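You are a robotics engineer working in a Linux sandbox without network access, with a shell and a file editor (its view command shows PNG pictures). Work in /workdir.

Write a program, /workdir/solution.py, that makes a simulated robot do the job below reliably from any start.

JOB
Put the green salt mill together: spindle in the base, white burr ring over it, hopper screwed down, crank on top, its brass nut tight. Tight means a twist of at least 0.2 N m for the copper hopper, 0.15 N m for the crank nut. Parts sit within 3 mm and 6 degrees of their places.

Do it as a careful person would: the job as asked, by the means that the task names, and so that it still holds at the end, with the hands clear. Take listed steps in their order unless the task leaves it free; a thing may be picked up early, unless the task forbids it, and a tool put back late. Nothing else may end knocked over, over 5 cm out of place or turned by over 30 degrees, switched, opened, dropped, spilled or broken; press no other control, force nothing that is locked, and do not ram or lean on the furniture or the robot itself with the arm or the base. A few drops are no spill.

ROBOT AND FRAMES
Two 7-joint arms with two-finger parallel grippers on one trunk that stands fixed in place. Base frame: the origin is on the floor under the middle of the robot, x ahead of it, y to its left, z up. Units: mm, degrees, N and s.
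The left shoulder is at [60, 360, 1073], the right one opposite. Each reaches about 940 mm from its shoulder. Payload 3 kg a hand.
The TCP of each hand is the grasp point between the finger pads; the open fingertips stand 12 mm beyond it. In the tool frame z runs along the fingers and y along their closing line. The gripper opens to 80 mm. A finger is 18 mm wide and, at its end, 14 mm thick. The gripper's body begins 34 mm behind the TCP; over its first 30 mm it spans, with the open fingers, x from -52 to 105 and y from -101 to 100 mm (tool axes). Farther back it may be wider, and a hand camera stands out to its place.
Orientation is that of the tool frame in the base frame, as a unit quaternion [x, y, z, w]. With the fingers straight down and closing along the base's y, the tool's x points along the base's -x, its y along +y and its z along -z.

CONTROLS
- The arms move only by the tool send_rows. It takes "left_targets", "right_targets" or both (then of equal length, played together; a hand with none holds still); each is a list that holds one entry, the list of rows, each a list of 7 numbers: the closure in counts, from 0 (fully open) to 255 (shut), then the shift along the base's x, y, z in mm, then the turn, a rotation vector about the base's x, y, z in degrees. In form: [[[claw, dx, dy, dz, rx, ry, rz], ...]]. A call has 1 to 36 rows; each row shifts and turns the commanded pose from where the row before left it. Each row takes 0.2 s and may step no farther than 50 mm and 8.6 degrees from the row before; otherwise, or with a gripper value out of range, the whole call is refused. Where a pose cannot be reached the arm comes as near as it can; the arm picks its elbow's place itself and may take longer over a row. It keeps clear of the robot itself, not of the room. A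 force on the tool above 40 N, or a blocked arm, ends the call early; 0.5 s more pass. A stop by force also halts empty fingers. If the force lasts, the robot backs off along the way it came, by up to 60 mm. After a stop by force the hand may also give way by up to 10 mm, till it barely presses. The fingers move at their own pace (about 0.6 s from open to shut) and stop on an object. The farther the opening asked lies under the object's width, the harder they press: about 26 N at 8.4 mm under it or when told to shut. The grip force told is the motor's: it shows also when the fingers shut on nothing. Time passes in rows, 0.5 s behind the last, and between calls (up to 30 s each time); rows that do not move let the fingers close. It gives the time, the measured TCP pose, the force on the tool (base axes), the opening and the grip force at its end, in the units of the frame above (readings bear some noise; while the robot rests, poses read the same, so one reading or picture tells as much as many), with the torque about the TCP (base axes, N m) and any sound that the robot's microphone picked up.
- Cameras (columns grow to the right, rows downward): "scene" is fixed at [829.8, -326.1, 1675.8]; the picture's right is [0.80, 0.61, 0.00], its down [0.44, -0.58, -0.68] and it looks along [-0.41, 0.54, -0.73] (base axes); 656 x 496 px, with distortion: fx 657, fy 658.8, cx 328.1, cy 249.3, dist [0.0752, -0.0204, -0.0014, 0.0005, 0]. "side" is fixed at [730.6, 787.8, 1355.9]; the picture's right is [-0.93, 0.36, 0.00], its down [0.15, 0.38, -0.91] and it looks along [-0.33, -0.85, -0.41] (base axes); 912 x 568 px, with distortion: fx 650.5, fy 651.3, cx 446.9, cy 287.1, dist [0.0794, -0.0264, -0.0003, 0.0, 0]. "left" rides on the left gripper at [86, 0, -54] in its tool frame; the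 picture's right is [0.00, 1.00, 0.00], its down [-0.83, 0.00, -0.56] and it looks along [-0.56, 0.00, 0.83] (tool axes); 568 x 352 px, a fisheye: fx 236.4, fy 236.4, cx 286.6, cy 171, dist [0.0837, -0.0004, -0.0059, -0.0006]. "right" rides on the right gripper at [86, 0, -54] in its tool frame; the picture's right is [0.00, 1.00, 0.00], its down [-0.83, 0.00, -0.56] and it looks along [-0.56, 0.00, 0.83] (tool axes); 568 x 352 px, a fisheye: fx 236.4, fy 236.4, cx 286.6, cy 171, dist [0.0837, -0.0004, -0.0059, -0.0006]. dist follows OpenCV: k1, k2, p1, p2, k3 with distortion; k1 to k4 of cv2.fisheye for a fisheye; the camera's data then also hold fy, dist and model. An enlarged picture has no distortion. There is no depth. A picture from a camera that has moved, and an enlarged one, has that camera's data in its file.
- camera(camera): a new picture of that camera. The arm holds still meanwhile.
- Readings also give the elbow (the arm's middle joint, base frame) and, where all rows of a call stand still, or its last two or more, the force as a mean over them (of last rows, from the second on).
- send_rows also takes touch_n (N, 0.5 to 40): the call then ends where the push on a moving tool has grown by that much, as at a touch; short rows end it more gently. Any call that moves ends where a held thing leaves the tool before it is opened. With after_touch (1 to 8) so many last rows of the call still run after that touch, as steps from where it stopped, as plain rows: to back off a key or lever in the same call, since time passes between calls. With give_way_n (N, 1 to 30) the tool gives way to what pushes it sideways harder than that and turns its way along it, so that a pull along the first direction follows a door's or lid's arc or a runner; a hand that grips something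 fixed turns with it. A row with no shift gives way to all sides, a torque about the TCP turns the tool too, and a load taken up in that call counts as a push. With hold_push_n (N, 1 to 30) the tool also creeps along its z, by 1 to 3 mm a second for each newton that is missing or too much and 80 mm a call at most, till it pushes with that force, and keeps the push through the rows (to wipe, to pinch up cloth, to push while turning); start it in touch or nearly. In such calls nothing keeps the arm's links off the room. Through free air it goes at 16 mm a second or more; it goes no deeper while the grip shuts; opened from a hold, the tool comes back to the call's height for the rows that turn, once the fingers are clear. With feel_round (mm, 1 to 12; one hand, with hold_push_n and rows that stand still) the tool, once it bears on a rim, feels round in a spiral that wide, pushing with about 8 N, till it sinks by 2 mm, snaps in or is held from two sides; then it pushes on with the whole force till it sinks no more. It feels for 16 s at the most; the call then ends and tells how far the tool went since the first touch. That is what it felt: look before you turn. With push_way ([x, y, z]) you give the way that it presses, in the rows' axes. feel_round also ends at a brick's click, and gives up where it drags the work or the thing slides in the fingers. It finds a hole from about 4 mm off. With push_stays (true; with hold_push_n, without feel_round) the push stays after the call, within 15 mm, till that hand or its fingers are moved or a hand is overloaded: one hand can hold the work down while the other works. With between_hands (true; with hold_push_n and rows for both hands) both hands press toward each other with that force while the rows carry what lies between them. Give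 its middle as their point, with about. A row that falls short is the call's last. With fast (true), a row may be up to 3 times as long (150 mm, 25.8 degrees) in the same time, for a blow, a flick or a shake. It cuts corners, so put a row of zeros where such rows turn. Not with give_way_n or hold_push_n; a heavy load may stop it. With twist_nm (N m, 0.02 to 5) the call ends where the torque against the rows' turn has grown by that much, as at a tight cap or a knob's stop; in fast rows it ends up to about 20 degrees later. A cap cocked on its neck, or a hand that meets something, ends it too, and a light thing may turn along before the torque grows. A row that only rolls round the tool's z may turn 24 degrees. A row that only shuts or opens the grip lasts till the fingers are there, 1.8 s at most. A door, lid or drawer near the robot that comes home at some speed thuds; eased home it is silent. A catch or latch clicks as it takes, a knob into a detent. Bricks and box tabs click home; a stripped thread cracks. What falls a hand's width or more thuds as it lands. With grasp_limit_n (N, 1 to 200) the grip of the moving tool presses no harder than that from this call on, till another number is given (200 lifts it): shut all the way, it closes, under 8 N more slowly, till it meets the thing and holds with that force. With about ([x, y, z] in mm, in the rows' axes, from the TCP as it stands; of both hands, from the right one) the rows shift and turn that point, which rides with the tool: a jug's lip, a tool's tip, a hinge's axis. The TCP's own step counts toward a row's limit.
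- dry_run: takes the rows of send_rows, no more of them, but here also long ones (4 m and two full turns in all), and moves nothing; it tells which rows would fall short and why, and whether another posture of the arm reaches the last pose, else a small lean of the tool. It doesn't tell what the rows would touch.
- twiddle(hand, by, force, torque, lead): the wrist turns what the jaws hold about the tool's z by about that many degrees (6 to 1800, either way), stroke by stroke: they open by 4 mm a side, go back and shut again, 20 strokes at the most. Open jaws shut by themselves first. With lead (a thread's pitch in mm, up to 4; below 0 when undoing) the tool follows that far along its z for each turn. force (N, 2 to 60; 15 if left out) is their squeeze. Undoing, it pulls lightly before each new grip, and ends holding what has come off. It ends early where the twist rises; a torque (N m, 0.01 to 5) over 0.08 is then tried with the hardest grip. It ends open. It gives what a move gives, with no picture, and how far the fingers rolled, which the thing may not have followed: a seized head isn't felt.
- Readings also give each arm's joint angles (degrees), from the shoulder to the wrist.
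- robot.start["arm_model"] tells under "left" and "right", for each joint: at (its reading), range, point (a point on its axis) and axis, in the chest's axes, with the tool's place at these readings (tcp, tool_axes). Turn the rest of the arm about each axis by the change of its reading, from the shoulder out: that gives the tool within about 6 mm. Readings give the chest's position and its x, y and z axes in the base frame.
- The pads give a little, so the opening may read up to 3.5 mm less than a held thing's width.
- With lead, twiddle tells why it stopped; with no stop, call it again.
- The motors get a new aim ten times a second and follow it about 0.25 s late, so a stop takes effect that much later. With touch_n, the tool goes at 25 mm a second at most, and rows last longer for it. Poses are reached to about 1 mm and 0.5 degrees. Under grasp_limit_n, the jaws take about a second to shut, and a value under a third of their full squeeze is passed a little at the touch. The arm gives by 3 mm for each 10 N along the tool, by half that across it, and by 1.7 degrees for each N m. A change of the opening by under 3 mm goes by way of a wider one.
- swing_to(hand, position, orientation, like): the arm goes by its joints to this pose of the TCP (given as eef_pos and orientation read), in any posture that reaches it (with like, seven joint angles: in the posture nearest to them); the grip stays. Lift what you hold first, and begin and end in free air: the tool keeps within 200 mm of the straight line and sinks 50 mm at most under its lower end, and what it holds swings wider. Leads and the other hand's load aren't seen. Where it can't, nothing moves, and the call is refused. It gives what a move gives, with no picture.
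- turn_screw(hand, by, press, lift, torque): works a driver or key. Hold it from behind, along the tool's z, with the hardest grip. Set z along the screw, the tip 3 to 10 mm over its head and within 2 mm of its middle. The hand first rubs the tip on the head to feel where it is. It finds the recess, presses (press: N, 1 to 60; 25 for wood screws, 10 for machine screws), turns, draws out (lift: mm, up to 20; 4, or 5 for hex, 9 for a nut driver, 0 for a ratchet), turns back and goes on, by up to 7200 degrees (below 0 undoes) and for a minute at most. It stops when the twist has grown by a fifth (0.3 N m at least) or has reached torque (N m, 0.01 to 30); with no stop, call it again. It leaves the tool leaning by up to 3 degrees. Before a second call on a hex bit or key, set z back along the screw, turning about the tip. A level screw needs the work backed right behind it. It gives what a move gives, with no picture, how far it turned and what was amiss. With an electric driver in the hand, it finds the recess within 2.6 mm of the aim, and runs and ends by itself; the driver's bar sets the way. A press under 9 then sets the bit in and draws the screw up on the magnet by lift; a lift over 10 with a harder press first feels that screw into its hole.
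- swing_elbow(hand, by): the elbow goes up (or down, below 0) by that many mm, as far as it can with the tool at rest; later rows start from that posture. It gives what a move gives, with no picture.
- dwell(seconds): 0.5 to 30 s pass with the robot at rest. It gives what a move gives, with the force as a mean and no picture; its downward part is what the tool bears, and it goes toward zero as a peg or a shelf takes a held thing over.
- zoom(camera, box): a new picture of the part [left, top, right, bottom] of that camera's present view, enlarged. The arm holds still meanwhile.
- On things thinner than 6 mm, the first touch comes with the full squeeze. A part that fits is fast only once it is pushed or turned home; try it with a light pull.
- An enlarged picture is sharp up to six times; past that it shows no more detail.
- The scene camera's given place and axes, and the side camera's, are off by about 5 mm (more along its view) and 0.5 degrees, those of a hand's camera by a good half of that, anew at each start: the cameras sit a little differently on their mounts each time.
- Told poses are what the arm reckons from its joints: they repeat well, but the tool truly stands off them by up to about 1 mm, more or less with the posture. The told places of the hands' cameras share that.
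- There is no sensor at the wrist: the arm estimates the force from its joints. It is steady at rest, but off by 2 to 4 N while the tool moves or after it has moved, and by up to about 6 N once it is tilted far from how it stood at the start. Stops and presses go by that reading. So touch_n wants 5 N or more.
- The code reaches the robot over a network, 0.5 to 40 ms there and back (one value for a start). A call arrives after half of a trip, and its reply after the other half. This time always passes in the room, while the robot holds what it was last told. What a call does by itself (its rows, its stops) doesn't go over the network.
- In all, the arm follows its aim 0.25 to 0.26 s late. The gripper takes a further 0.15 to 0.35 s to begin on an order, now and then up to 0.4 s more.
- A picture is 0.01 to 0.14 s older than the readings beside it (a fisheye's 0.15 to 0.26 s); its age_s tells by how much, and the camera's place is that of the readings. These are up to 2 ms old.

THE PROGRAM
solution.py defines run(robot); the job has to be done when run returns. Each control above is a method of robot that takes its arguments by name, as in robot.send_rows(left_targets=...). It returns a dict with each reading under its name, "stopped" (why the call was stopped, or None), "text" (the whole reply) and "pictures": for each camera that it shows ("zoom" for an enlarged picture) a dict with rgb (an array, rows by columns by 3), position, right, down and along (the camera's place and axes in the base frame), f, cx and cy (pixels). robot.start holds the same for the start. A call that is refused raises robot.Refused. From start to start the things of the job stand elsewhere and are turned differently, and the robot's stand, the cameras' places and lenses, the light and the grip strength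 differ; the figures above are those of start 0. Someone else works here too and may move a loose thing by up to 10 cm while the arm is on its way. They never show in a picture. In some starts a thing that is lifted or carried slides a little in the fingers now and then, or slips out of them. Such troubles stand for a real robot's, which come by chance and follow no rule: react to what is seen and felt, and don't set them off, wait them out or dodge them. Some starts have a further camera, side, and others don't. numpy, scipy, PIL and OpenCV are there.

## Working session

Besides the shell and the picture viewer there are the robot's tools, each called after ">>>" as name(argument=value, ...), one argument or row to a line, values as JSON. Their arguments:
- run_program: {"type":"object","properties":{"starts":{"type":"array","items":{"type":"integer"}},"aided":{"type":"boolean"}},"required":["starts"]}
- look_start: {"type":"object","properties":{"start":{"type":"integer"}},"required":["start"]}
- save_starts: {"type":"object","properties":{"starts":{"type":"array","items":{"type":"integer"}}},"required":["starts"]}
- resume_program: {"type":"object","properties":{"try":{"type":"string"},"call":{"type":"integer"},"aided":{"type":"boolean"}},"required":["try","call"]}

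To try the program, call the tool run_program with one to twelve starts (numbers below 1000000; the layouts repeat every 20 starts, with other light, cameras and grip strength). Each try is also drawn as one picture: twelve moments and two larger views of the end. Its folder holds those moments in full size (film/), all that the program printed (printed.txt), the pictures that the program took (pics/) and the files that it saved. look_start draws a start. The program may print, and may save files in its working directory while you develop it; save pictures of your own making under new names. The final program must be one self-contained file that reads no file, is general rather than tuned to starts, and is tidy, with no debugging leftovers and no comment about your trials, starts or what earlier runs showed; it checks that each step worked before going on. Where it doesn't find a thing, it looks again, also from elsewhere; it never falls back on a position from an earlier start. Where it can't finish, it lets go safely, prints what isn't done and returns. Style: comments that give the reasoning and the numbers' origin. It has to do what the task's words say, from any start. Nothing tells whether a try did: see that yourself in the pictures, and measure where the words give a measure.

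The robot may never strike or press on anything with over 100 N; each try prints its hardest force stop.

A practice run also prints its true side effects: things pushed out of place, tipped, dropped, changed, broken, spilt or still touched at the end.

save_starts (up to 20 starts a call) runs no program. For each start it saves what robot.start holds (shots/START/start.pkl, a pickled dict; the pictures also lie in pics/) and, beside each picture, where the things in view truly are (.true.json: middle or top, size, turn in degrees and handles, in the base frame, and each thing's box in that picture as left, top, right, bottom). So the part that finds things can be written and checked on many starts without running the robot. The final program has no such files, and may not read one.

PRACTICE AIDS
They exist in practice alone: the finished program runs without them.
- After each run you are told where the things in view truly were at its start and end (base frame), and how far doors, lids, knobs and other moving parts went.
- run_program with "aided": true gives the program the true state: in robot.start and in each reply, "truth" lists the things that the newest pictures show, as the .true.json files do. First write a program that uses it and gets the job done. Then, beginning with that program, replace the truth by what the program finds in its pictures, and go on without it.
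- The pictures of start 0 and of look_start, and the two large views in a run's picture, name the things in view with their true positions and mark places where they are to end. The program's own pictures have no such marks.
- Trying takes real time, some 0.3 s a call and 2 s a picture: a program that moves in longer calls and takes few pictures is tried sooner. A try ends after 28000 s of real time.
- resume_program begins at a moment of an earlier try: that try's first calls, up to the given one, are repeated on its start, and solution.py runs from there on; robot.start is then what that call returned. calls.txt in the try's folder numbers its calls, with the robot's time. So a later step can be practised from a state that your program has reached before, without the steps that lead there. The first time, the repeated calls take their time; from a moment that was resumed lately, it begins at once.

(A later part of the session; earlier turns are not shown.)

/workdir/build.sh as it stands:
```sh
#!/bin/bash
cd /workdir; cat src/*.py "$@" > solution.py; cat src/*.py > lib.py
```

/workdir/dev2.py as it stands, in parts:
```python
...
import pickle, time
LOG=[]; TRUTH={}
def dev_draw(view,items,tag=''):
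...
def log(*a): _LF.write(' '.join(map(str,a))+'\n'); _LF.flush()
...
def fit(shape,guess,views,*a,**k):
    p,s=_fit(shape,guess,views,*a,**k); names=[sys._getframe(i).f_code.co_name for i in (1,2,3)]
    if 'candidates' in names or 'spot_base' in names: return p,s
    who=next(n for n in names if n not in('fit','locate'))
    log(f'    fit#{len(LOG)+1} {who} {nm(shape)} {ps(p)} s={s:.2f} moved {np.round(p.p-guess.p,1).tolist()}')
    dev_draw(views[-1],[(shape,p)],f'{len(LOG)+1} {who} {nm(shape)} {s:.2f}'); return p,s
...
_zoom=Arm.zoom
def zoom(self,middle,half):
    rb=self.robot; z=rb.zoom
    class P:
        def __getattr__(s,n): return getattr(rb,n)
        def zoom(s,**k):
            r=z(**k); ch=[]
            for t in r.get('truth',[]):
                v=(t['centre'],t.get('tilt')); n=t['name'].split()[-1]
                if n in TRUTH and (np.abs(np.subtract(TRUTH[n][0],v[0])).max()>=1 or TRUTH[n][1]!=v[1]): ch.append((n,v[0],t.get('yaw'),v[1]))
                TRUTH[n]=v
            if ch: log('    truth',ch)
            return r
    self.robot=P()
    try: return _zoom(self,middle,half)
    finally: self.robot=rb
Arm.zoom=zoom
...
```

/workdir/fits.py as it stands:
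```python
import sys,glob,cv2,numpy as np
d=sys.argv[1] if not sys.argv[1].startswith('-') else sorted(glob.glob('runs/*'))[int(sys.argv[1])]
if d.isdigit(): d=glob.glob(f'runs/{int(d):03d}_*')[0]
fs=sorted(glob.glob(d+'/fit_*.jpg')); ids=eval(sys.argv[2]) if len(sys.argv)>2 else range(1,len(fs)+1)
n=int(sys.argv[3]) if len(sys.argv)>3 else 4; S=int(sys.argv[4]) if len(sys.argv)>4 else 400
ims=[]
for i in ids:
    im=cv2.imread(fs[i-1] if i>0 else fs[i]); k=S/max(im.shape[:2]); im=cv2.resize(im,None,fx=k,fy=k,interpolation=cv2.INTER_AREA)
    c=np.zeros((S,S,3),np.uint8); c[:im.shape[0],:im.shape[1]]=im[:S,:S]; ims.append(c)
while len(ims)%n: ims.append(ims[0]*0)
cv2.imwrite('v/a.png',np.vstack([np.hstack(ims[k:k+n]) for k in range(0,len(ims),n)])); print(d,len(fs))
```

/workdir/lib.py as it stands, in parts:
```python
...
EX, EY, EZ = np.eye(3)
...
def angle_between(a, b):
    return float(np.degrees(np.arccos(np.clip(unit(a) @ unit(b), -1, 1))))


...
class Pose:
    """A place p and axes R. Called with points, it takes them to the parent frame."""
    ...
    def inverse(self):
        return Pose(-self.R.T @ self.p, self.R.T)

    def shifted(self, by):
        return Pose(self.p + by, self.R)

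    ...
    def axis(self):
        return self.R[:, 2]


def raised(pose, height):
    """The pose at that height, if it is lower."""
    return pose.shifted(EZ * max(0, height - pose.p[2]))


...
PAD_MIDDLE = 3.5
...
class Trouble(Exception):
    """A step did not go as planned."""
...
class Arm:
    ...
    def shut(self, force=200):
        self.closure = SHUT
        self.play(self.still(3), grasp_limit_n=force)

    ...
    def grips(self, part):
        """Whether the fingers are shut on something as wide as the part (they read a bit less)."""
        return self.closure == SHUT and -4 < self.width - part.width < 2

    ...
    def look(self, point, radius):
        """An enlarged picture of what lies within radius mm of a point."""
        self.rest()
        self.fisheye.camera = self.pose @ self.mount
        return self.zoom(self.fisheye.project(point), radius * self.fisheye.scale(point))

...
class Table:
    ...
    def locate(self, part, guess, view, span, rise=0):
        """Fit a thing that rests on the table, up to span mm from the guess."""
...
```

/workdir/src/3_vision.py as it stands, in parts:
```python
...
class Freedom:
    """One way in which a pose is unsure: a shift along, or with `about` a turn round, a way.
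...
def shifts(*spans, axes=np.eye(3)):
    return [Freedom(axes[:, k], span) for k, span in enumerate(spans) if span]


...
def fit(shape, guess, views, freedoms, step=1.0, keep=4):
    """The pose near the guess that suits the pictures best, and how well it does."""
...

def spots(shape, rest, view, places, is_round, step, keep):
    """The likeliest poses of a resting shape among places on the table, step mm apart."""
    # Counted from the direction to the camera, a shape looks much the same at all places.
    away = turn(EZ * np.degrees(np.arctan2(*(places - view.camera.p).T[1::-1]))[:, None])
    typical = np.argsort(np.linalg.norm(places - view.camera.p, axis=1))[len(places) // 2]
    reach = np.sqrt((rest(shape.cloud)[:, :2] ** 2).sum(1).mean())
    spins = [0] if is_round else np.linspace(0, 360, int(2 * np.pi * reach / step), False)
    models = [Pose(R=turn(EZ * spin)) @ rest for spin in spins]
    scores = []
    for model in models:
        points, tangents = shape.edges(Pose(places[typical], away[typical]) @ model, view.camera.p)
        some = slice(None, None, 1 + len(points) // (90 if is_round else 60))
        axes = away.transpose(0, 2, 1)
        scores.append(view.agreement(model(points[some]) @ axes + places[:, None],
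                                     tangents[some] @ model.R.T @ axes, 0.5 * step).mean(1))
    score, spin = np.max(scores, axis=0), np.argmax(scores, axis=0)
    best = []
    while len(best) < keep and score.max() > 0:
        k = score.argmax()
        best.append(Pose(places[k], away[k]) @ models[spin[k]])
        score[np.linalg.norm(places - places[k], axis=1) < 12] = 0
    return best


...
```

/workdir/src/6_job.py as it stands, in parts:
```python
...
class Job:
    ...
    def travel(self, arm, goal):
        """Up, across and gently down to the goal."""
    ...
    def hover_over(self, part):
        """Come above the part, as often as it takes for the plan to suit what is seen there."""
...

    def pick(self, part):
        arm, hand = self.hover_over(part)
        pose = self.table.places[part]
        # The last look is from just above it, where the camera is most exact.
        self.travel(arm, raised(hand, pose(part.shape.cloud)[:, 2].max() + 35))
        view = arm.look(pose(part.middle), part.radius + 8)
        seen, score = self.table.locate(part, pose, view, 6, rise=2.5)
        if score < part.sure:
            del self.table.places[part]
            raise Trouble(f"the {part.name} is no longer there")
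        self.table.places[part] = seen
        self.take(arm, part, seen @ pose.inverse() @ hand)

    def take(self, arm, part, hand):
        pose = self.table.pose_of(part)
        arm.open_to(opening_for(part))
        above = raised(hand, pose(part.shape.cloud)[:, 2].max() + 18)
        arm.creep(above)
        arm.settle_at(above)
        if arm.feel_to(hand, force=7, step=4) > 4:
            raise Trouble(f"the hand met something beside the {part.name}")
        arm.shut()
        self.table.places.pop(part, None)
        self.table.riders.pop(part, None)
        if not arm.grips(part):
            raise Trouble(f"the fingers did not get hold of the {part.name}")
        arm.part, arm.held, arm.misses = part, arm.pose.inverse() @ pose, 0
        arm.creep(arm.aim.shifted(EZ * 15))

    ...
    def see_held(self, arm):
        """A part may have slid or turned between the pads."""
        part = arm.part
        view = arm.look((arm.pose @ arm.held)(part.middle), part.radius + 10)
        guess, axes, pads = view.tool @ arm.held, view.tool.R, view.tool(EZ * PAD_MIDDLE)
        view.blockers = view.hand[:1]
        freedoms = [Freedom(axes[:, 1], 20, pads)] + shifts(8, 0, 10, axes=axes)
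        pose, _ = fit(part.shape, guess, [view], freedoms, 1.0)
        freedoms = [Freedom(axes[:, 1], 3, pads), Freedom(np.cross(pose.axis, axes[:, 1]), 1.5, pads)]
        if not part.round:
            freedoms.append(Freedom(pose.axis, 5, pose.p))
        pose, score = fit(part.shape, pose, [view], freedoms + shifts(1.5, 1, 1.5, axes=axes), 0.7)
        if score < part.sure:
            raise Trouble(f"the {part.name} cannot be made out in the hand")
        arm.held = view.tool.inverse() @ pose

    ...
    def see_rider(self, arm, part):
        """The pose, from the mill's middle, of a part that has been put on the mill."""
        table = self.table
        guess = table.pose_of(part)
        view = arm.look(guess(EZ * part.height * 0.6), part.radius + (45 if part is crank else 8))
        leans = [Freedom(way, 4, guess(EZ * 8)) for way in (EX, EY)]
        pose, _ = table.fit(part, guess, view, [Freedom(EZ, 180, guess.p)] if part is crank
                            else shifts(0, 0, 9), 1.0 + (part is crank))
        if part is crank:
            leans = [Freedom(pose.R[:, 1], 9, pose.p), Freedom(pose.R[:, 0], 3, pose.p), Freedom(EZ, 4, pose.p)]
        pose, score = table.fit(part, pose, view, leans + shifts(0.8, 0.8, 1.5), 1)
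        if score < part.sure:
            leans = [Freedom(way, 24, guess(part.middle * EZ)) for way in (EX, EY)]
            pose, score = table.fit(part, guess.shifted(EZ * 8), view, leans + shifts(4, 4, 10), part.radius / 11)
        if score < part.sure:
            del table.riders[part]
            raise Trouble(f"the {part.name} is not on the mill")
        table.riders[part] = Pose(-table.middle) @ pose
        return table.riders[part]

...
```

>>> run_program(
  starts=[0,1],
  aided=true,
)

```text
start 0: the program ran to its end; ended at 130 s after 86 calls; force stops 0; side effects: none; picture: runs/032_start0/film.png
truly, at the start (base frame, mm): salt mill base middle [527.0, 154.0, 953.0], turned -92.0 degrees; burr spindle middle [494.0, 262.0, 976.0], turned -29.0 degrees; burr ring middle [514.0, 5.0, 929.0], turned 69.0 degrees; mill crank middle [436.0, 176.0, 937.0], turned -89.0 degrees; copper hopper middle [589.0, 11.0, 955.0], turned 10.0 degrees; crank nut middle [603.0, 340.0, 926.0], turned -10.0 degrees; spindle block middle [597.0, 275.0, 928.0], turned -90.0 degrees
truly, at the end (base frame, mm): salt mill base middle [527.0, 154.0, 953.0], turned -92.0 degrees; burr spindle middle [569.0, 218.0, 928.0], turned 52.0 degrees; burr ring middle [514.0, 5.0, 929.0], turned 69.0 degrees; mill crank middle [436.0, 176.0, 937.0], turned -89.0 degrees; copper hopper middle [589.0, 11.0, 955.0], turned 10.0 degrees; crank nut middle [603.0, 340.0, 926.0], turned -10.0 degrees
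truly, parts that move: end drawer slides from 0 (shut) to 400 (open) mm: 0 at the start, 0 to 0 on the way, 0 at the end; linen drawer slides from 0 (shut) to 400 (open) mm: 0 at the start, 0 to 0 on the way, 0 at the end
spindle: the spindle caught 7 mm above its place
spindle: the spindle caught 5 mm above its place
spindle: no hand gets at the spindle
spindle: no hand gets at the spindle
spindle: no hand gets at the spindle
spindle: no hand gets at the spindle
spindle: no hand gets at the spindle
spindle: no hand gets at the spindle
Gave up: the spindle could not be mounted. Not done: spindle, burr ring, hopper, crank, nut

start 1: the program ran to its end; ended at 321 s after 235 calls; force stops 0; side effects: none; picture: runs/032_start1/film.png
truly, at the start (base frame, mm): salt mill base middle [570.0, 63.0, 953.0], turned -93.0 degrees; burr spindle middle [561.0, 256.0, 976.0], turned -159.0 degrees; burr ring middle [491.0, -91.0, 929.0], turned 86.0 degrees; mill crank middle [507.0, 224.0, 937.0], turned 84.0 degrees; copper hopper middle [595.0, -69.0, 955.0], turned 46.0 degrees; crank nut middle [514.0, -35.0, 926.0], turned 104.0 degrees; spindle block middle [597.0, 175.0, 928.0], turned -90.0 degrees; cooling rack middle [805.0, 390.0, 927.0], turned -90.0 degrees
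truly, at the end (base frame, mm): salt mill base middle [570.0, 63.0, 953.0], turned -93.0 degrees; burr spindle middle [570.0, 64.0, 1018.0], turned -168.0 degrees; burr ring middle [570.0, 63.0, 985.0], turned 172.0 degrees; mill crank middle [507.0, 224.0, 937.0], turned 84.0 degrees; copper hopper middle [595.0, -69.0, 955.0], turned 46.0 degrees; crank nut middle [514.0, -35.0, 926.0], turned 104.0 degrees
truly, parts that move: end drawer slides from 0 (shut) to 400 (open) mm: 0 at the start, 0 to 0 on the way, 0 at the end; linen drawer slides from 0 (shut) to 400 (open) mm: 0 at the start, 0 to 0 on the way, 0 at the end
spindle: the spindle caught 3 mm above its place
burr ring: the left arm was stopped: stopped in row 3 (left hand): the held thing left the tool; the commanded pose is now the measured one
burr ring: the left arm was stopped: stopped in row 9 (left hand): the held thing left the tool; the commanded pose is now the measured one
burr ring: the fingers did not get hold of the burr ring
burr ring: no hand gets at the burr ring
burr ring: no hand gets at the burr ring
burr ring: no hand gets at the burr ring
burr ring: no hand gets at the burr ring
burr ring: no hand gets at the burr ring
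Gave up: the burr ring could not be mounted. Not done: burr ring, hopper, crank, nut
```

```bash
cd /workdir && cat > lg.sh <<'EOF'
#!/bin/bash
# lg.sh RUN START [from-pattern] [n]
f=/workdir/runs/$(printf %03d $1)_start$2/log.txt
awk -v p="${3:-.}" '$0~p{f=1} f' $f | grep -v "touch_n': 10} .*| *$\| review \|cand \| search " | head -${4:-50} | cut -c1-${5:-230}
EOF
chmod +x lg.sh; ./lg.sh 32 0 . 45
```

```text
    fit#1 calibrate pads [472.9, 232.5, 1263.6] ax[-0.0, -0.0] down yaw-180.0 s=0.91 moved [-2.1, 0.9, -0.1]
    fit#2 calibrate pads [547.4, -184.2, 1203.0] ax[0.0, 0.0] down yaw-180.0 s=0.83 moved [-2.6, 1.4, 0.8]
[8.0 cpu 4] go_to_lookout
    fit#3 find_base BASE [526.4, 153.6, 916.4] ax[0.0, 0.0] up yaw80.7 s=0.81 moved [2.6, -9.2, 3.4]
[14.3 cpu 4] mount spindle
[14.3 cpu 4] pick spindle
[14.3 cpu 4] go_to_lookout
[17.1 cpu 22] plan_grasp spindle
    -> left [493.4, 262.4, 1005.9] yaw -60 tilt -0
[40.7 cpu 25] plan_grasp spindle
    -> left [493.2, 262.0, 1005.9] yaw -60 tilt -0
    fit#12 pick SPINDLE [493.5, 262.7, 918.5] ax[0.0, 0.0] up yaw28.7 s=0.68 moved [0.4, 0.7, 2.1]
    [55.5] left send_rows {'touch_n': 7} -> [493.4, 263.4, 1006.5] yaw -60 tilt 0 w=27.5 gf=0.1 F=[-1.0, -0.5, 1.2] Tz=0.08 | 
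    [57.2] left send_rows {'grasp_limit_n': 200} -> [493.4, 263.4, 1006.5] yaw -60 tilt 0 w=11.8 gf=26.0 F=[-1.3, -0.4, 1.1] Tz=0.11 | 
[58.3 cpu 26] insert left
[65.3 cpu 26] see_held left
    truth [('spindle', [526.0, 153.0, 1065.0], -42.0, 0)]
    fit#13 see_held SPINDLE [525.3, 154.6, 1011.6] ax[-0.8, 3.4] up yaw16.0 s=0.60 moved [-0.2, 0.9, 4.6]
    fit#14 see_held SPINDLE [525.5, 155.0, 1012.7] ax[-1.4, 4.2] up yaw16.0 s=0.60 moved [0.2, 0.4, 1.1]
    held [0.4, 0.2, 82.3] ax[4.6, -0.4] down yaw91.3
    fit#15 see_mill BASE [526.4, 154.2, 917.5] ax[0.0, 0.0] up yaw80.7 s=0.83 moved [0.4, 0.7, 1.1]
[68.6 cpu 27] see_held left
    truth [('spindle', [529.0, 147.0, 1060.0], -41.0, 5)]
    fit#16 see_held SPINDLE [526.9, 152.5, 1007.3] ax[0.1, -0.1] up yaw16.2 s=0.58 moved [0.0, -0.1, -0.3]
    fit#17 see_held SPINDLE [526.9, 152.5, 1007.3] ax[0.1, -0.1] up yaw16.2 s=0.58 moved [-0.0, 0.0, 0.0]
    held [0.3, 0.1, 82.6] ax[4.5, -0.4] down yaw91.3
    fit#18 see_mill BASE [526.2, 154.0, 917.3] ax[0.0, 0.0] up yaw80.7 s=0.80 moved [-0.1, -0.2, -0.2]
    [79.7] left send_rows {'touch_n': 6} -> [528.9, 148.5, 1049.4] yaw -73 tilt 5 w=11.8 gf=25.9 F=[-1.6, 0.2, 0.6] Tz=0.1 | stopped in row 12 (left hand): the force on the tool changed by as much as was asked; the commanded pose 
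!! spindle: the spindle caught 7 mm above its place
[81.0 cpu 28] recover
[84.0 cpu 28] insert left
[84.9 cpu 28] see_held left
    truth [('spindle', [529.0, 146.0, 1062.0], -42.0, 5)]
    fit#19 see_held SPINDLE [526.4, 151.2, 1009.3] ax[0.3, -0.6] up yaw16.2 s=0.59 moved [-0.2, 0.6, -0.2]
    fit#20 see_held SPINDLE [526.5, 151.0, 1008.2] ax[0.5, -1.4] up yaw16.2 s=0.60 moved [0.1, -0.2, -1.0]
    held [0.6, 0.2, 83.8] ax[3.2, -0.4] down yaw91.3
    fit#21 see_mill BASE [526.3, 154.2, 917.7] ax[0.0, 0.0] up yaw80.7 s=0.78 moved [0.1, 0.2, 0.4]
    [96.5] left send_rows {'touch_n': 6} -> [528.4, 150.1, 1049.3] yaw -73 tilt 3 w=11.8 gf=26.2 F=[-0.5, -1.2, 1.4] Tz=0.2 | stopped in row 13 (left hand): the force on the tool changed by as much as was asked; the commanded pose
!! spindle: the spindle caught 5 mm above its place
[97.8 cpu 29] recover
[100.7 cpu 29] put_down left
    truth [('spindle', [522.0, 277.0, 1067.0], -27.0, 4)]
    [110.2] left send_rows {'touch_n': 6} -> [523.3, 276.8, 1006.2] yaw -58 tilt 3 w=11.8 gf=25.9 F=[-1.2, -0.3, 1.8] Tz=0.27 | stopped in row 7 (left hand): the force on the tool changed by as much as was asked; the commanded pos
[111.5 cpu 29] pick spindle
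[111.5 cpu 29] plan_grasp spindle
```

```bash
cd /workdir && python3 fits.py runs/032_start0 12,14,17 3 568
```

```text
runs/032_start0 32
```

View /workdir/v/a.png

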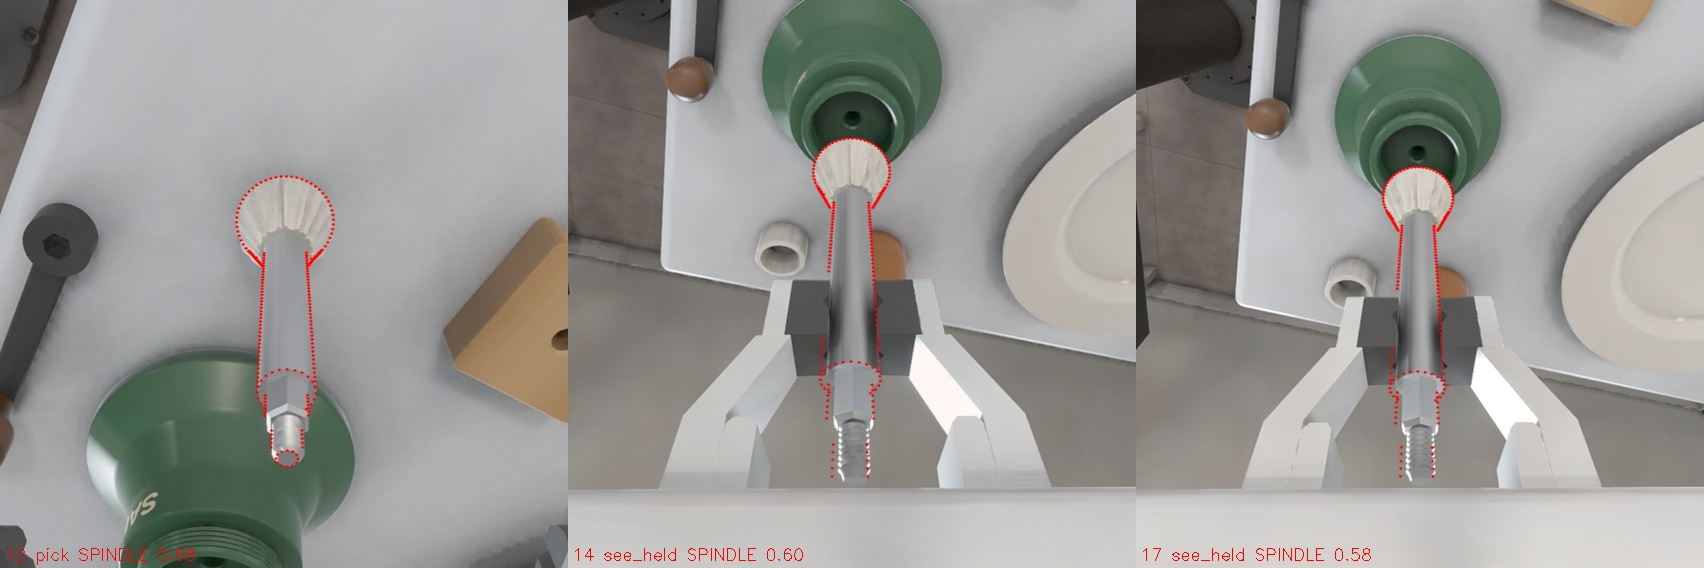

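```bash
cd /workdir && ./lg.sh 32 1 "mount spindle" 100 250
```

```text
[14.9 cpu 5] mount spindle
[14.9 cpu 5] pick spindle
[14.9 cpu 5] go_to_lookout
[17.6 cpu 18] plan_grasp spindle
    -> left [562.6, 257.4, 1007.9] yaw -60 tilt -0
[36.2 cpu 20] plan_grasp spindle
    -> left [561.5, 255.8, 1007.9] yaw -60 tilt -0
    truth [('drawer', [625.0, 536.0, 770.0], None, None)]
    fit#11 pick SPINDLE [560.6, 256.2, 922.1] ax[0.0, 0.0] up yaw39.9 s=0.58 moved [-0.9, 0.5, 3.7]
    [55.8] left send_rows {'touch_n': 7} -> [561.0, 256.2, 1011.0] yaw -60 tilt 0 w=28.1 gf=0.1 F=[-0.4, 0.5, 2.5] Tz=0.1 | 
    [57.3] left send_rows {'grasp_limit_n': 200} -> [561.0, 256.2, 1011.0] yaw -60 tilt 0 w=11.5 gf=35.9 F=[-0.3, 0.6, 2.6] Tz=0.07 | 
[58.4 cpu 21] insert left
[66.2 cpu 21] see_held left
    truth [('spindle', [570.0, 64.0, 1064.0], -168.0, 0), ('drawer', [625.0, 78.0, 770.0], None, None)]
    fit#12 see_held SPINDLE [570.0, 64.1, 1009.3] ax[-0.9, 2.3] up yaw30.9 s=0.65 moved [0.1, -0.3, -0.6]
    fit#13 see_held SPINDLE [570.1, 64.1, 1009.2] ax[-0.8, 2.2] up yaw30.9 s=0.65 moved [0.1, 0.0, -0.1]
    held [-0.1, 0.0, 89.6] ax[2.5, -0.1] down yaw80.2
    fit#14 see_mill BASE [570.9, 63.0, 917.7] ax[0.0, 0.0] up yaw59.2 s=0.79 moved [0.4, -1.6, -0.7]
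    [85.5] left send_rows {'touch_n': 6} -> [571.7, 59.5, 1053.5] yaw -69 tilt 2 w=11.5 gf=35.7 F=[-0.1, -0.8, 1.3] Tz=0.22 | stopped in row 14 (left hand): the force on the tool changed by as much as was asked; the commanded pose now lies on the row
!! spindle: the spindle caught 3 mm above its place
[86.8 cpu 22] recover
[90.0 cpu 22] insert left
[90.9 cpu 22] see_held left
    truth [('spindle', [572.0, 59.0, 1065.0], -168.0, 3)]
    fit#15 see_held SPINDLE [571.3, 61.5, 1007.0] ax[0.9, -2.2] up yaw31.0 s=0.66 moved [-0.0, 0.0, -2.9]
    fit#16 see_held SPINDLE [571.5, 61.7, 1007.6] ax[0.6, -1.9] up yaw31.0 s=0.65 moved [0.1, 0.2, 0.6]
    held [-0.0, 0.3, 91.9] ax[0.5, -0.2] down yaw80.2
    fit#17 see_mill BASE [571.0, 63.2, 917.4] ax[0.0, 0.0] up yaw59.2 s=0.79 moved [0.1, 0.2, -0.3]
    [110.4] left send_rows {'touch_n': 6} -> [571.2, 62.9, 1053.3] yaw -69 tilt 1 w=11.5 gf=36.0 F=[0.0, 0.1, 0.6] Tz=-0.04 | stopped in row 16 (left hand): the force on the tool changed by as much as was asked; the commanded pose now lies on the row
[113.0 cpu 23] check_seat spindle
    truth [('spindle', [570.0, 64.0, 1018.0], -168.0, 0)]
    fit#18 see_mill BASE [571.3, 63.1, 917.5] ax[0.0, 0.0] up yaw59.2 s=0.78 moved [0.3, -0.0, 0.1]
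    fit#19 see_rider SPINDLE [571.3, 63.1, 959.6] ax[0.0, 0.0] up yaw31.0 s=0.57 moved [0.0, 0.0, -0.9]
    fit#20 see_rider SPINDLE [571.8, 62.0, 960.9] ax[-0.6, 0.9] up yaw31.0 s=0.64 moved [0.5, -1.1, 1.3]
[116.5 cpu 24] mount burr ring
[116.5 cpu 24] pick burr ring
[116.5 cpu 24] plan_grasp burr ring
    -> left [489.5, -90.0, 941.0] yaw -150 tilt -42
[124.6 cpu 26] plan_grasp burr ring
    -> left [489.8, -92.5, 940.1] yaw -135 tilt -42
    fit#25 pick RING [491.5, -90.7, 917.4] ax[0.0, 0.0] up yaw-44.9 s=0.94 moved [0.0, 0.1, -0.1]
    [152.0] left send_rows {'touch_n': 7} -> [490.5, -92.3, 939.6] yaw -135 tilt 42 w=55.8 gf=0.0 F=[2.0, 0.8, -1.9] Tz=0.13 | 
    [153.7] left send_rows {'grasp_limit_n': 200} -> [490.6, -92.5, 939.6] yaw -135 tilt 42 w=38.5 gf=36.1 F=[1.4, 0.5, -1.4] Tz=-0.13 | 
[154.9 cpu 27] insert left
    [155.8] left send_rows {} -> [489.7, -91.8, 955.8] yaw -135 tilt 42 w=0.0 gf=20.4 F=[2.2, 0.8, -1.9] Tz=0.18 | stopped in row 3 (left hand): the held thing left the tool; the commanded pose is now the measured one
!! burr ring: the left arm was stopped: stopped in row 3 (left hand): the held thing left the tool; the commanded pose is now the measured one
[155.8 cpu 27] recover
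[160.3 cpu 27] pick burr ring
[160.3 cpu 27] plan_grasp burr ring
    -> left [488.5, -91.2, 940.1] yaw -150 tilt -42
    truth [('ring', [502.0, -102.0, 929.0], 91.0, 0)]
[165.5 cpu 28] plan_grasp burr ring
    -> left [495.3, -97.5, 940.1] yaw -225 tilt -42
    fit#30 pick RING [502.5, -101.9, 917.6] ax[-0.0, -0.0] up yaw-44.9 s=0.92 moved [5.5, -2.8, 0.1]
    [194.9] left send_rows {'touch_n': 7} -> [500.7, -100.3, 939.8] yaw -225 tilt 42 w=55.8 gf=0.0 F=[0.7, 1.3, 0.7] Tz=0.06 | 
    [196.9] left send_rows {'grasp_limit_n': 200} -> [500.9, -100.3, 939.8] yaw -225 tilt 42 w=38.2 gf=36.0 F=[0.7, 1.1, 0.7] Tz=-0.04 | 
[198.0 cpu 29] insert left
    [200.3] left send_rows {} -> [500.6, -100.0, 987.1] yaw -225 tilt 42 w=0.0 gf=28.2 F=[1.4, 1.2, 2.8] Tz=-0.05 | stopped in row 9 (left hand): the held thing left the tool; the commanded pose is now the measured one
!! burr ring: the left arm was stopped: stopped in row 9 (left hand): the held thing left the tool; the commanded pose is now the measured one
[200.3 cpu 29] recover
[204.3 cpu 29] pick burr ring
[204.3 cpu 29] plan_grasp burr ring
    -> left [500.2, -102.8, 940.2] yaw -150 tilt -42
    truth [('ring', [501.0, -102.0, 929.0], 89.0, 0)]
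[211.2 cpu 31] plan_grasp burr ring
    -> left [499.4, -103.1, 940.2] yaw -150 tilt -42
    fit#35 pick RING [501.7, -101.9, 917.5] ax[-0.1, 0.0] up yaw-44.9 s=0.94 moved [0.2, 0.0, -0.0]
    [230.2] left send_rows {'touch_n': 7} -> [499.9, -103.4, 940.4] yaw -150 tilt 42 w=55.8 gf=0.0 F=[2.1, 0.3, -2.3] Tz=0.11 | 
    [231.7] left send_rows {'grasp_limit_n': 200} -> [499.6, -103.4, 940.2] yaw -150 tilt 42 w=39.2 gf=36.4 F=[2.0, 0.0, -1.1] Tz=-0.12 | 
[232.8 cpu 32] insert left
[247.6 cpu 32] see_held left
    truth [('ring', [581.0, 46.0, 1111.0], 176.0, 1)]
    fit#36 see_held RING [580.9, 46.4, 1100.2] ax[-0.4, 0.8] up yaw46.1 s=0.62 moved [0.1, -0.1, 0.4]
    fit#37 see_held RING [581.2, 46.5, 1099.6] ax[-0.7, 0.6] up yaw46.0 s=0.77 moved [0.3, 0.1, -0.5]
    held [-13.5, -0.1, 18.5] ax[42.7, -0.1] down yaw78.7
    fit#38 see_mill BASE [570.8, 63.6, 917.1] ax[0.0, 0.0] up yaw59.2 s=0.62 moved [-0.1, 0.3, -0.4]
    [269.8] left send_rows {'touch_n': 6} -> [572.1, 61.1, 1003.2] yaw -59 tilt 43 w=38.5 gf=36.2 F=[-0.5, -0.7, 0.7] Tz=-0.07 | 
[272.2 cpu 33] check_seat burr ring
    truth [('ring', [570.0, 63.0, 985.0], 172.0, 0)]
    fit#39 see_mill BASE [571.4, 63.3, 917.6] ax[0.0, 0.0] up yaw59.2 s=0.82 moved [0.6, -0.3, 0.5]
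    fit#40 see_rider RING [571.4, 63.3, 974.7] ax[0.0, 0.0] up yaw46.0 s=0.70 moved [0.0, 0.0, 1.1]
    fit#41 see_rider RING [572.5, 61.8, 974.1] ax[-4.3, 4.3] up yaw45.9 s=0.71 moved [1.1, -1.5, -0.6]
[278.4 cpu 34] plan_grasp burr ring
    -> left [572.2, 61.3, 996.6] yaw -60 tilt -42
    [301.4] left send_rows {'touch_n': 7} -> [573.1, 61.9, 996.3] yaw -60 tilt 42 w=55.4 gf=0.0 F=[-1.7, -1.2, -3.4] Tz=-0.28 | 
    [302.9] left send_rows {'grasp_limit_n': 200} -> [571.8, 61.0, 996.4] yaw -60 tilt 42 w=48.6 gf=36.6 F=[-2.6, -2.9, -3.8] Tz=-0.22 | 
!! burr ring: the fingers did not get hold of the burr ring
[302.9 cpu 34] recover
[306.8 cpu 34] pick burr ring
[306.8 cpu 34] go_to_lookout
[311.0 cpu 40] plan_grasp burr ring
!! burr ring: no hand gets at the burr ring
[320.6 cpu 40] recover
[320.6 cpu 40] pick burr ring
[320.6 cpu 40] plan_grasp burr ring
!! burr ring: no hand gets at the burr ring
[320.6 cpu 41] recover
[320.6 cpu 41] pick burr ring
[320.6 cpu 41] plan_grasp burr ring
!! burr ring: no hand gets at the burr ring
```

```bash
cd /workdir && df -h . | tail -1; ls runs/032_start1/pics | head -8; ls runs/032_start1/pics | wc -l; du -sh runs/032_start1; cat runs/032_start1/pics/$(ls runs/032_start1/pics | grep zoom | grep json | sed -n 12p) | head -c 1500; cat tl.py; cat fits.py
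```

```text
/dev/vda        252G  2.4G   79G   3% /
000_left.json
000_left.png
000_right.json
000_right.png
000_scene.json
000_scene.png
000_side.json
000_side.png
66
19M	runs/032_start1
{"position": [542.8, 135.8, 1157.4], "right": [0.9326, 0.3611, -0.0017], "down": [0.3077, -0.7924, 0.5266], "along": [0.1888, -0.4917, -0.8501], "f": 375.2, "cx": 285.4, "cy": 177.9, "age_s": 0.227}from dev import *
import json,glob
def tiles(k):
    d=f'runs/024_start{k}' if k<10 else f'runs/025_start{k}'
    out=[]
    for z in pickle.load(open(d+'/tiles.pkl','rb')):
        v=View(z); v.tool=Pose(*z['tool']); v.blockers=[(Shape(boxes=PALM+fingers(80)),v.tool)]; out.append(v)
    return out
def start(k): return pickle.load(open(f'shots/{k}/start.pkl','rb'))
def truth(k):
    T={}
    for f in glob.glob(f'shots/{k}/pics/*.true.json'):
        for t in json.load(open(f))['things']: T[t['name']]=t
    return T
NAME={'base':'salt mill base','spindle':'burr spindle','burr ring':'burr ring','hopper':'copper hopper','crank':'mill crank','nut':'crank nut'}
if __name__=='__main__':
    L=[]
    for k in (12,17,14): L+=[dict(rgb=v.rgb,tag=str(k)) for v in tiles(k)]
    sheet(L,4,420)
import sys,glob,cv2,numpy as np
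d=sys.argv[1] if not sys.argv[1].startswith('-') else sorted(glob.glob('runs/*'))[int(sys.argv[1])]
if d.isdigit(): d=glob.glob(f'runs/{int(d):03d}_*')[0]
fs=sorted(glob.glob(d+'/fit_*.jpg')); ids=eval(sys.argv[2]) if len(sys.argv)>2 else range(1,len(fs)+1)
n=int(sys.argv[3]) if len(sys.argv)>3 else 4; S=int(sys.argv[4]) if len(sys.argv)>4 else 400
ims=[]
for i in ids:
    im=cv2.imread(fs[i-1] if i>0 else fs[i]); k=S/max(im.shape[:2]); im=cv2.resize(im,None,fx=k,fy=k,interpolation=cv2.INTER_AREA)
    c=np.zeros((S,S,3),np.uint8); c[:im.shape[0],:im.shape[1]]=im[:S,:S]; ims.append(c)
while len(ims)%n: ims.append(ims[0]*0)
cv2.imwrite('v/a.png',np.vstack([np.hstack(ims[k:k+n]) for k in range(0,len(ims),n)])); print(d,len(fs))
```

```bash
cd /workdir && python3 - <<'EOF'
p='src/3_vision.py'; s=open(p).read()
s=s.replace('''def spots(shape''','''def plainest(fits):
    """Of fits with ever more freedom, the first one that no later one clearly beats.

    One picture tells distance poorly, so a free fit can gain a little by going far astray.
    """
    best = None
    for pose, score in fits:
        if best is None or score > best[1] + 0.07:
            best = pose, score
    return best


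def spots(shape''')
open(p,'w').write(s)

p='src/6_job.py'; s=open(p).read()
a=s.index('    def pick(self, part):'); b=s.index('    def take(self')
s=s[:a]+'''    def see_loose(self, arm, part):
        """The last look is from just above the part, where the camera is most exact."""
        pose = self.table.places.pop(part)
        view = arm.look(pose(part.middle), part.radius + 8)
        pose, score = self.table.locate(part, pose, view, 6, rise=1.5)
        if score < part.sure:
            raise Trouble(f"the {part.name} is no longer there")
        self.table.places[part] = pose
        return pose

    def pick(self, part):
        arm, hand = self.hover_over(part)
        pose = self.table.places[part]
        self.travel(arm, raised(hand, pose(part.shape.cloud)[:, 2].max() + 35))
        self.take(arm, part, self.see_loose(arm, part) @ pose.inverse() @ hand)

'''+s[b:]
a=s.index('        guess, axes, pads = view.tool @ arm.held'); b=s.index('        if score < part.sure:\n            raise Trouble(f"the {part.name} cannot be made out in the hand")')
s=s[:a]+'''        guess, closing, pads = view.tool @ arm.held, view.tool.R[:, 1], view.tool(EZ * PAD_MIDDLE)
        axes = np.c_[np.cross(closing, guess.axis), closing, guess.axis]
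        view.blockers = view.hand[:1]

        def slid(pitch, across, along):
            pose, _ = fit(part.shape, guess, [view],
                          [Freedom(closing, pitch, pads)] + shifts(across, 1, along, axes=axes), 1.0)
            freedoms = [Freedom(closing, min(pitch, 2), pads), Freedom(axes[:, 0], 0.7, pads)]
            if not part.round:
                freedoms.append(Freedom(pose.axis, 3, pose.p))
            return fit(part.shape, pose, [view], freedoms + shifts(0.6, 0.6, 0.6, axes=axes), 0.7)

        pose, score = plainest([slid(0.5, 0.6, 0.8), slid(20, 0.6, 10), slid(20, 8, 10)])
'''+s[b:]
a=s.index('        leans = [Freedom(way, 4, guess(EZ * 8))'); b=s.index('        if score < part.sure:\n            del table.riders[part]')
s=s[:a]+'''        step, axis = part.radius / 11, guess.shifted((table.middle - guess.p) * (1, 1, 0))
        if part is crank:
            pose, _ = table.fit(part, Pose(axis.p), view, [Freedom(EZ, 180, axis.p)], 2)
            freedoms = [Freedom(pose.R[:, 1], 9, pose.p), Freedom(EZ, 4, pose.p)]
        else:
            pose, _ = table.fit(part, Pose(axis.p), view, shifts(0.5, 0.5, 9), 1)
            freedoms = []
        upright = table.fit(part, pose, view, freedoms + shifts(0.6, 0.6, 1), 1)
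        leans = [Freedom(way, 24, pose(part.middle * EZ)) for way in (EX, EY)]
        pose, score = plainest([upright, table.fit(part, pose.shifted(EZ * 6), view, leans + shifts(4, 4, 10), step)])
'''+s[b:]
s=s.replace('''        arm.shut()
        self.table.places.pop(part, None)
        self.table.riders.pop(part, None)
        if not arm.grips(part):
            raise Trouble(f"the fingers did not get hold of the {part.name}")
''','''        arm.shut()
        if not arm.grips(part):
            raise Trouble(f"the fingers did not get hold of the {part.name}")
        self.table.places.pop(part, None)
        self.table.riders.pop(part, None)
''')
open(p,'w').write(s)

s=open('dev2.py').read()
s=s.replace("    try: return _zoom(self,middle,half)\n","    try: LASTV[0]=_zoom(self,middle,half); return LASTV[0]\n")
s=s.replace("LOG=[]; TRUTH={}","LOG=[]; TRUTH={}; LASTV=[None]; SEEN={}")
s=s.replace("            r=z(**k); ch=[]\n","            r=z(**k); ch=[]; SEEN.clear()\n")
s=s.replace("                TRUTH[n]=v\n","                TRUTH[n]=v; SEEN[n]=t\n")
s=s.replace("who=next(n for n in names if n not in('fit','locate'))","who=next(n for n in names if n not in('fit','locate','slid'))")
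s+='''
_NS=[0]
def _dump(name):
    f=getattr(Job,name); pp=lambda q:(q.p.copy(),q.R.copy())
    def g(self,arm,*a):
        t=self.table
        rec=dict(method=name,args=[x.name for x in a],arm=arm.name,part=arm.part and arm.part.name,held=arm.part and pp(arm.held),
                 middle=t.middle.copy(),places={k.name:pp(v) for k,v in t.places.items()},riders={k.name:pp(v) for k,v in t.riders.items()},nfixed=len(t.mill.shape.bodies)-1)
        first=[]; look=arm.look
        def lk(*b):
            v=look(*b)
            if not first: first.append(1); rec.update(png=cv2.imencode('.png',v.rgb)[1],camera=pp(v.camera),tool=pp(v.tool),focal=v.focal,centre=v.centre,width=arm.width,truth=dict(SEEN),pose=pp(arm.pose))
            return v
        arm.look=lk
        try: r=f(self,arm,*a)
        finally:
            del arm.look
            if first: _NS[0]+=1; pickle.dump(rec,open(f'see_{_NS[0]:03d}.pkl','wb'))
        n={'burr ring':'ring'}
        if name=='see_held':
            k=n.get(arm.part.name,arm.part.name); tr=rec['truth'].get(k); now=Pose(*rec['tool'])@arm.held; was=Pose(*rec['tool'])@Pose(*rec['held'])
            if tr: log(f'  HELD {k} true-est {np.round(np.array(tr["centre"])-now(arm.part.middle),1).tolist()} true-prior {np.round(np.array(tr["centre"])-was(arm.part.middle),1).tolist()} tilt true {tr.get("tilt")} est {angle_between(now.axis,EZ):.1f}')
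        return r
    setattr(Job,name,g)
for _n in 'see_held see_mill see_rider see_spindle_end see_loose'.split(): _dump(_n)
'''
open('dev2.py','w').write(s)
EOF
./build.sh dev2.py
```

```text
(no output)
```

>>> run_program(
  starts=[0,1,3,4],
  aided=true,
)

```text
start 0: the program ran to its end; ended at 765 s after 342 calls; force stops 0; side effects: none; picture: runs/033_start0/film.png
truly, at the start (base frame, mm): salt mill base middle [527.0, 154.0, 953.0], turned -92.0 degrees; burr spindle middle [494.0, 262.0, 976.0], turned -29.0 degrees; burr ring middle [514.0, 5.0, 929.0], turned 69.0 degrees; mill crank middle [436.0, 176.0, 937.0], turned -89.0 degrees; copper hopper middle [589.0, 11.0, 955.0], turned 10.0 degrees; crank nut middle [603.0, 340.0, 926.0], turned -10.0 degrees; spindle block middle [597.0, 275.0, 928.0], turned -90.0 degrees
truly, at the end (base frame, mm): salt mill base middle [526.0, 155.0, 953.0], turned -111.0 degrees; burr spindle middle [526.0, 155.0, 1019.0], turned -82.0 degrees; burr ring middle [526.0, 155.0, 985.0], turned 145.0 degrees; mill crank middle [537.0, 115.0, 1077.0], turned -75.0 degrees; copper hopper middle [526.0, 155.0, 1015.0], turned -69.0 degrees; crank nut middle [526.0, 154.0, 1077.0], turned -142.0 degrees
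truly, parts that move: end drawer slides from 0 (shut) to 400 (open) mm: 0 at the start, 0 to 0 on the way, 0 at the end; linen drawer slides from 0 (shut) to 400 (open) mm: 0 at the start, 0 to 0 on the way, 0 at the end
nut: the nut is no longer there
nut: the nut is no longer there
twist 0.25 [0.6 2.8 3.5 0.7 2.  1.9 0.8 1.8 1.7 0.9 3.  2.4]
The mill is together.

start 1: the program ran to its end; ended at 145 s after 104 calls; force stops 0; side effects: none; picture: runs/033_start1/film.png
truly, at the start (base frame, mm): salt mill base middle [570.0, 63.0, 953.0], turned -93.0 degrees; burr spindle middle [561.0, 256.0, 976.0], turned -159.0 degrees; burr ring middle [491.0, -91.0, 929.0], turned 86.0 degrees; mill crank middle [507.0, 224.0, 937.0], turned 84.0 degrees; copper hopper middle [595.0, -69.0, 955.0], turned 46.0 degrees; crank nut middle [514.0, -35.0, 926.0], turned 104.0 degrees; spindle block middle [597.0, 175.0, 928.0], turned -90.0 degrees; cooling rack middle [805.0, 390.0, 927.0], turned -90.0 degrees
truly, at the end (base frame, mm): salt mill base middle [570.0, 63.0, 953.0], turned -93.0 degrees; burr spindle middle [561.0, -47.0, 928.0], turned -2.0 degrees; burr ring middle [491.0, -91.0, 929.0], turned 86.0 degrees; mill crank middle [507.0, 224.0, 937.0], turned 84.0 degrees; copper hopper middle [595.0, -69.0, 955.0], turned 46.0 degrees; crank nut middle [511.0, -40.0, 926.0], turned 105.0 degrees
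truly, parts that move: end drawer slides from 0 (shut) to 400 (open) mm: 0 at the start, 0 to 0 on the way, 0 at the end; linen drawer slides from 0 (shut) to 400 (open) mm: 0 at the start, 0 to 0 on the way, 0 at the end
spindle: the spindle caught 5 mm above its place
spindle: the spindle caught 6 mm above its place
spindle: no hand gets at the spindle
spindle: no hand gets at the spindle
spindle: no hand gets at the spindle
spindle: no hand gets at the spindle
spindle: no hand gets at the spindle
spindle: no hand gets at the spindle
Gave up: the spindle could not be mounted. Not done: spindle, burr ring, hopper, crank, nut

start 3: the program ran to its end; ended at 828 s after 386 calls; force stops 0; side effects: none; picture: runs/033_start3/film.png
truly, at the start (base frame, mm): salt mill base middle [644.0, -77.0, 953.0], turned 118.0 degrees; burr spindle middle [686.0, 188.0, 976.0], turned -86.0 degrees; burr ring middle [560.0, -223.0, 929.0], turned -66.0 degrees; mill crank middle [592.0, 35.0, 937.0], turned -5.0 degrees; copper hopper middle [686.0, -213.0, 955.0], turned 41.0 degrees; crank nut middle [604.0, 88.0, 926.0], turned 10.0 degrees; spindle block middle [697.0, 75.0, 928.0], turned -90.0 degrees
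truly, at the end (base frame, mm): salt mill base middle [644.0, -77.0, 953.0], turned 101.0 degrees; burr spindle middle [644.0, -76.0, 1019.0], turned -16.0 degrees; burr ring middle [644.0, -77.0, 985.0], turned 158.0 degrees; mill crank middle [629.0, -38.0, 1077.0], turned 111.0 degrees; copper hopper middle [644.0, -77.0, 1015.0], turned -36.0 degrees; crank nut middle [644.0, -76.0, 1077.0], turned -16.0 degrees
truly, parts that move: end drawer slides from 0 (shut) to 400 (open) mm: 0 at the start, 0 to 0 on the way, 0 at the end; linen drawer slides from 0 (shut) to 400 (open) mm: 0 at the start, 0 to 0 on the way, 0 at the end
burr ring: the burr ring caught 6 mm above its place
crank: no hand gets at the crank
crank: no hand gets at the crank
crank: no hand gets at the crank
twist 0.44 [ 2.4  2.4  3.   5.2  0.8  1.3  6.6  1.4  3.5  4.5 -0.4  2.8]
The mill is together.

start 4: the program ran to its end; ended at 640 s after 491 calls; force stops 0; side effects: sm ring is still touched; picture: runs/033_start4/film.png
truly, at the start (base frame, mm): salt mill base middle [618.0, -67.0, 953.0], turned -85.0 degrees; burr spindle middle [618.0, 145.0, 976.0], turned -21.0 degrees; burr ring middle [500.0, -11.0, 929.0], turned -110.0 degrees; mill crank middle [545.0, 90.0, 937.0], turned -71.0 degrees; copper hopper middle [615.0, -228.0, 955.0], turned 115.0 degrees; crank nut middle [537.0, -188.0, 926.0], turned -43.0 degrees; spindle block middle [647.0, 75.0, 928.0], turned -90.0 degrees; cooling rack middle [855.0, 290.0, 927.0], turned -90.0 degrees; dinner plate middle [845.0, -70.0, 930.0], turned -90.0 degrees
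truly, at the end (base frame, mm): salt mill base middle [618.0, -67.0, 953.0], turned -85.0 degrees; burr spindle middle [618.0, -67.0, 1018.0], turned -47.0 degrees; burr ring middle [336.0, -501.0, 1218.0], turned -15.0 degrees; mill crank middle [545.0, 90.0, 937.0], turned -71.0 degrees; copper hopper middle [615.0, -228.0, 955.0], turned 115.0 degrees; crank nut middle [537.0, -188.0, 926.0], turned -43.0 degrees
truly, parts that move: end drawer slides from 0 (shut) to 400 (open) mm: 0 at the start, 0 to 0 on the way, 0 at the end
burr ring: the right hand met something on its way
burr ring: the right hand met something on its way
burr ring: there is no place to put the burr ring down
burr ring: the right arm was stopped: stopped in row 5 (right hand): the held thing left the tool; the commanded pose is now the measured one
burr ring: the right hand met something on its way
burr ring: the right arm fell short of its goal
burr ring: the right arm fell short of its goal
burr ring: the right arm fell short of its goal
Gave up: the burr ring could not be mounted. Not done: burr ring, hopper, crank, nut
```

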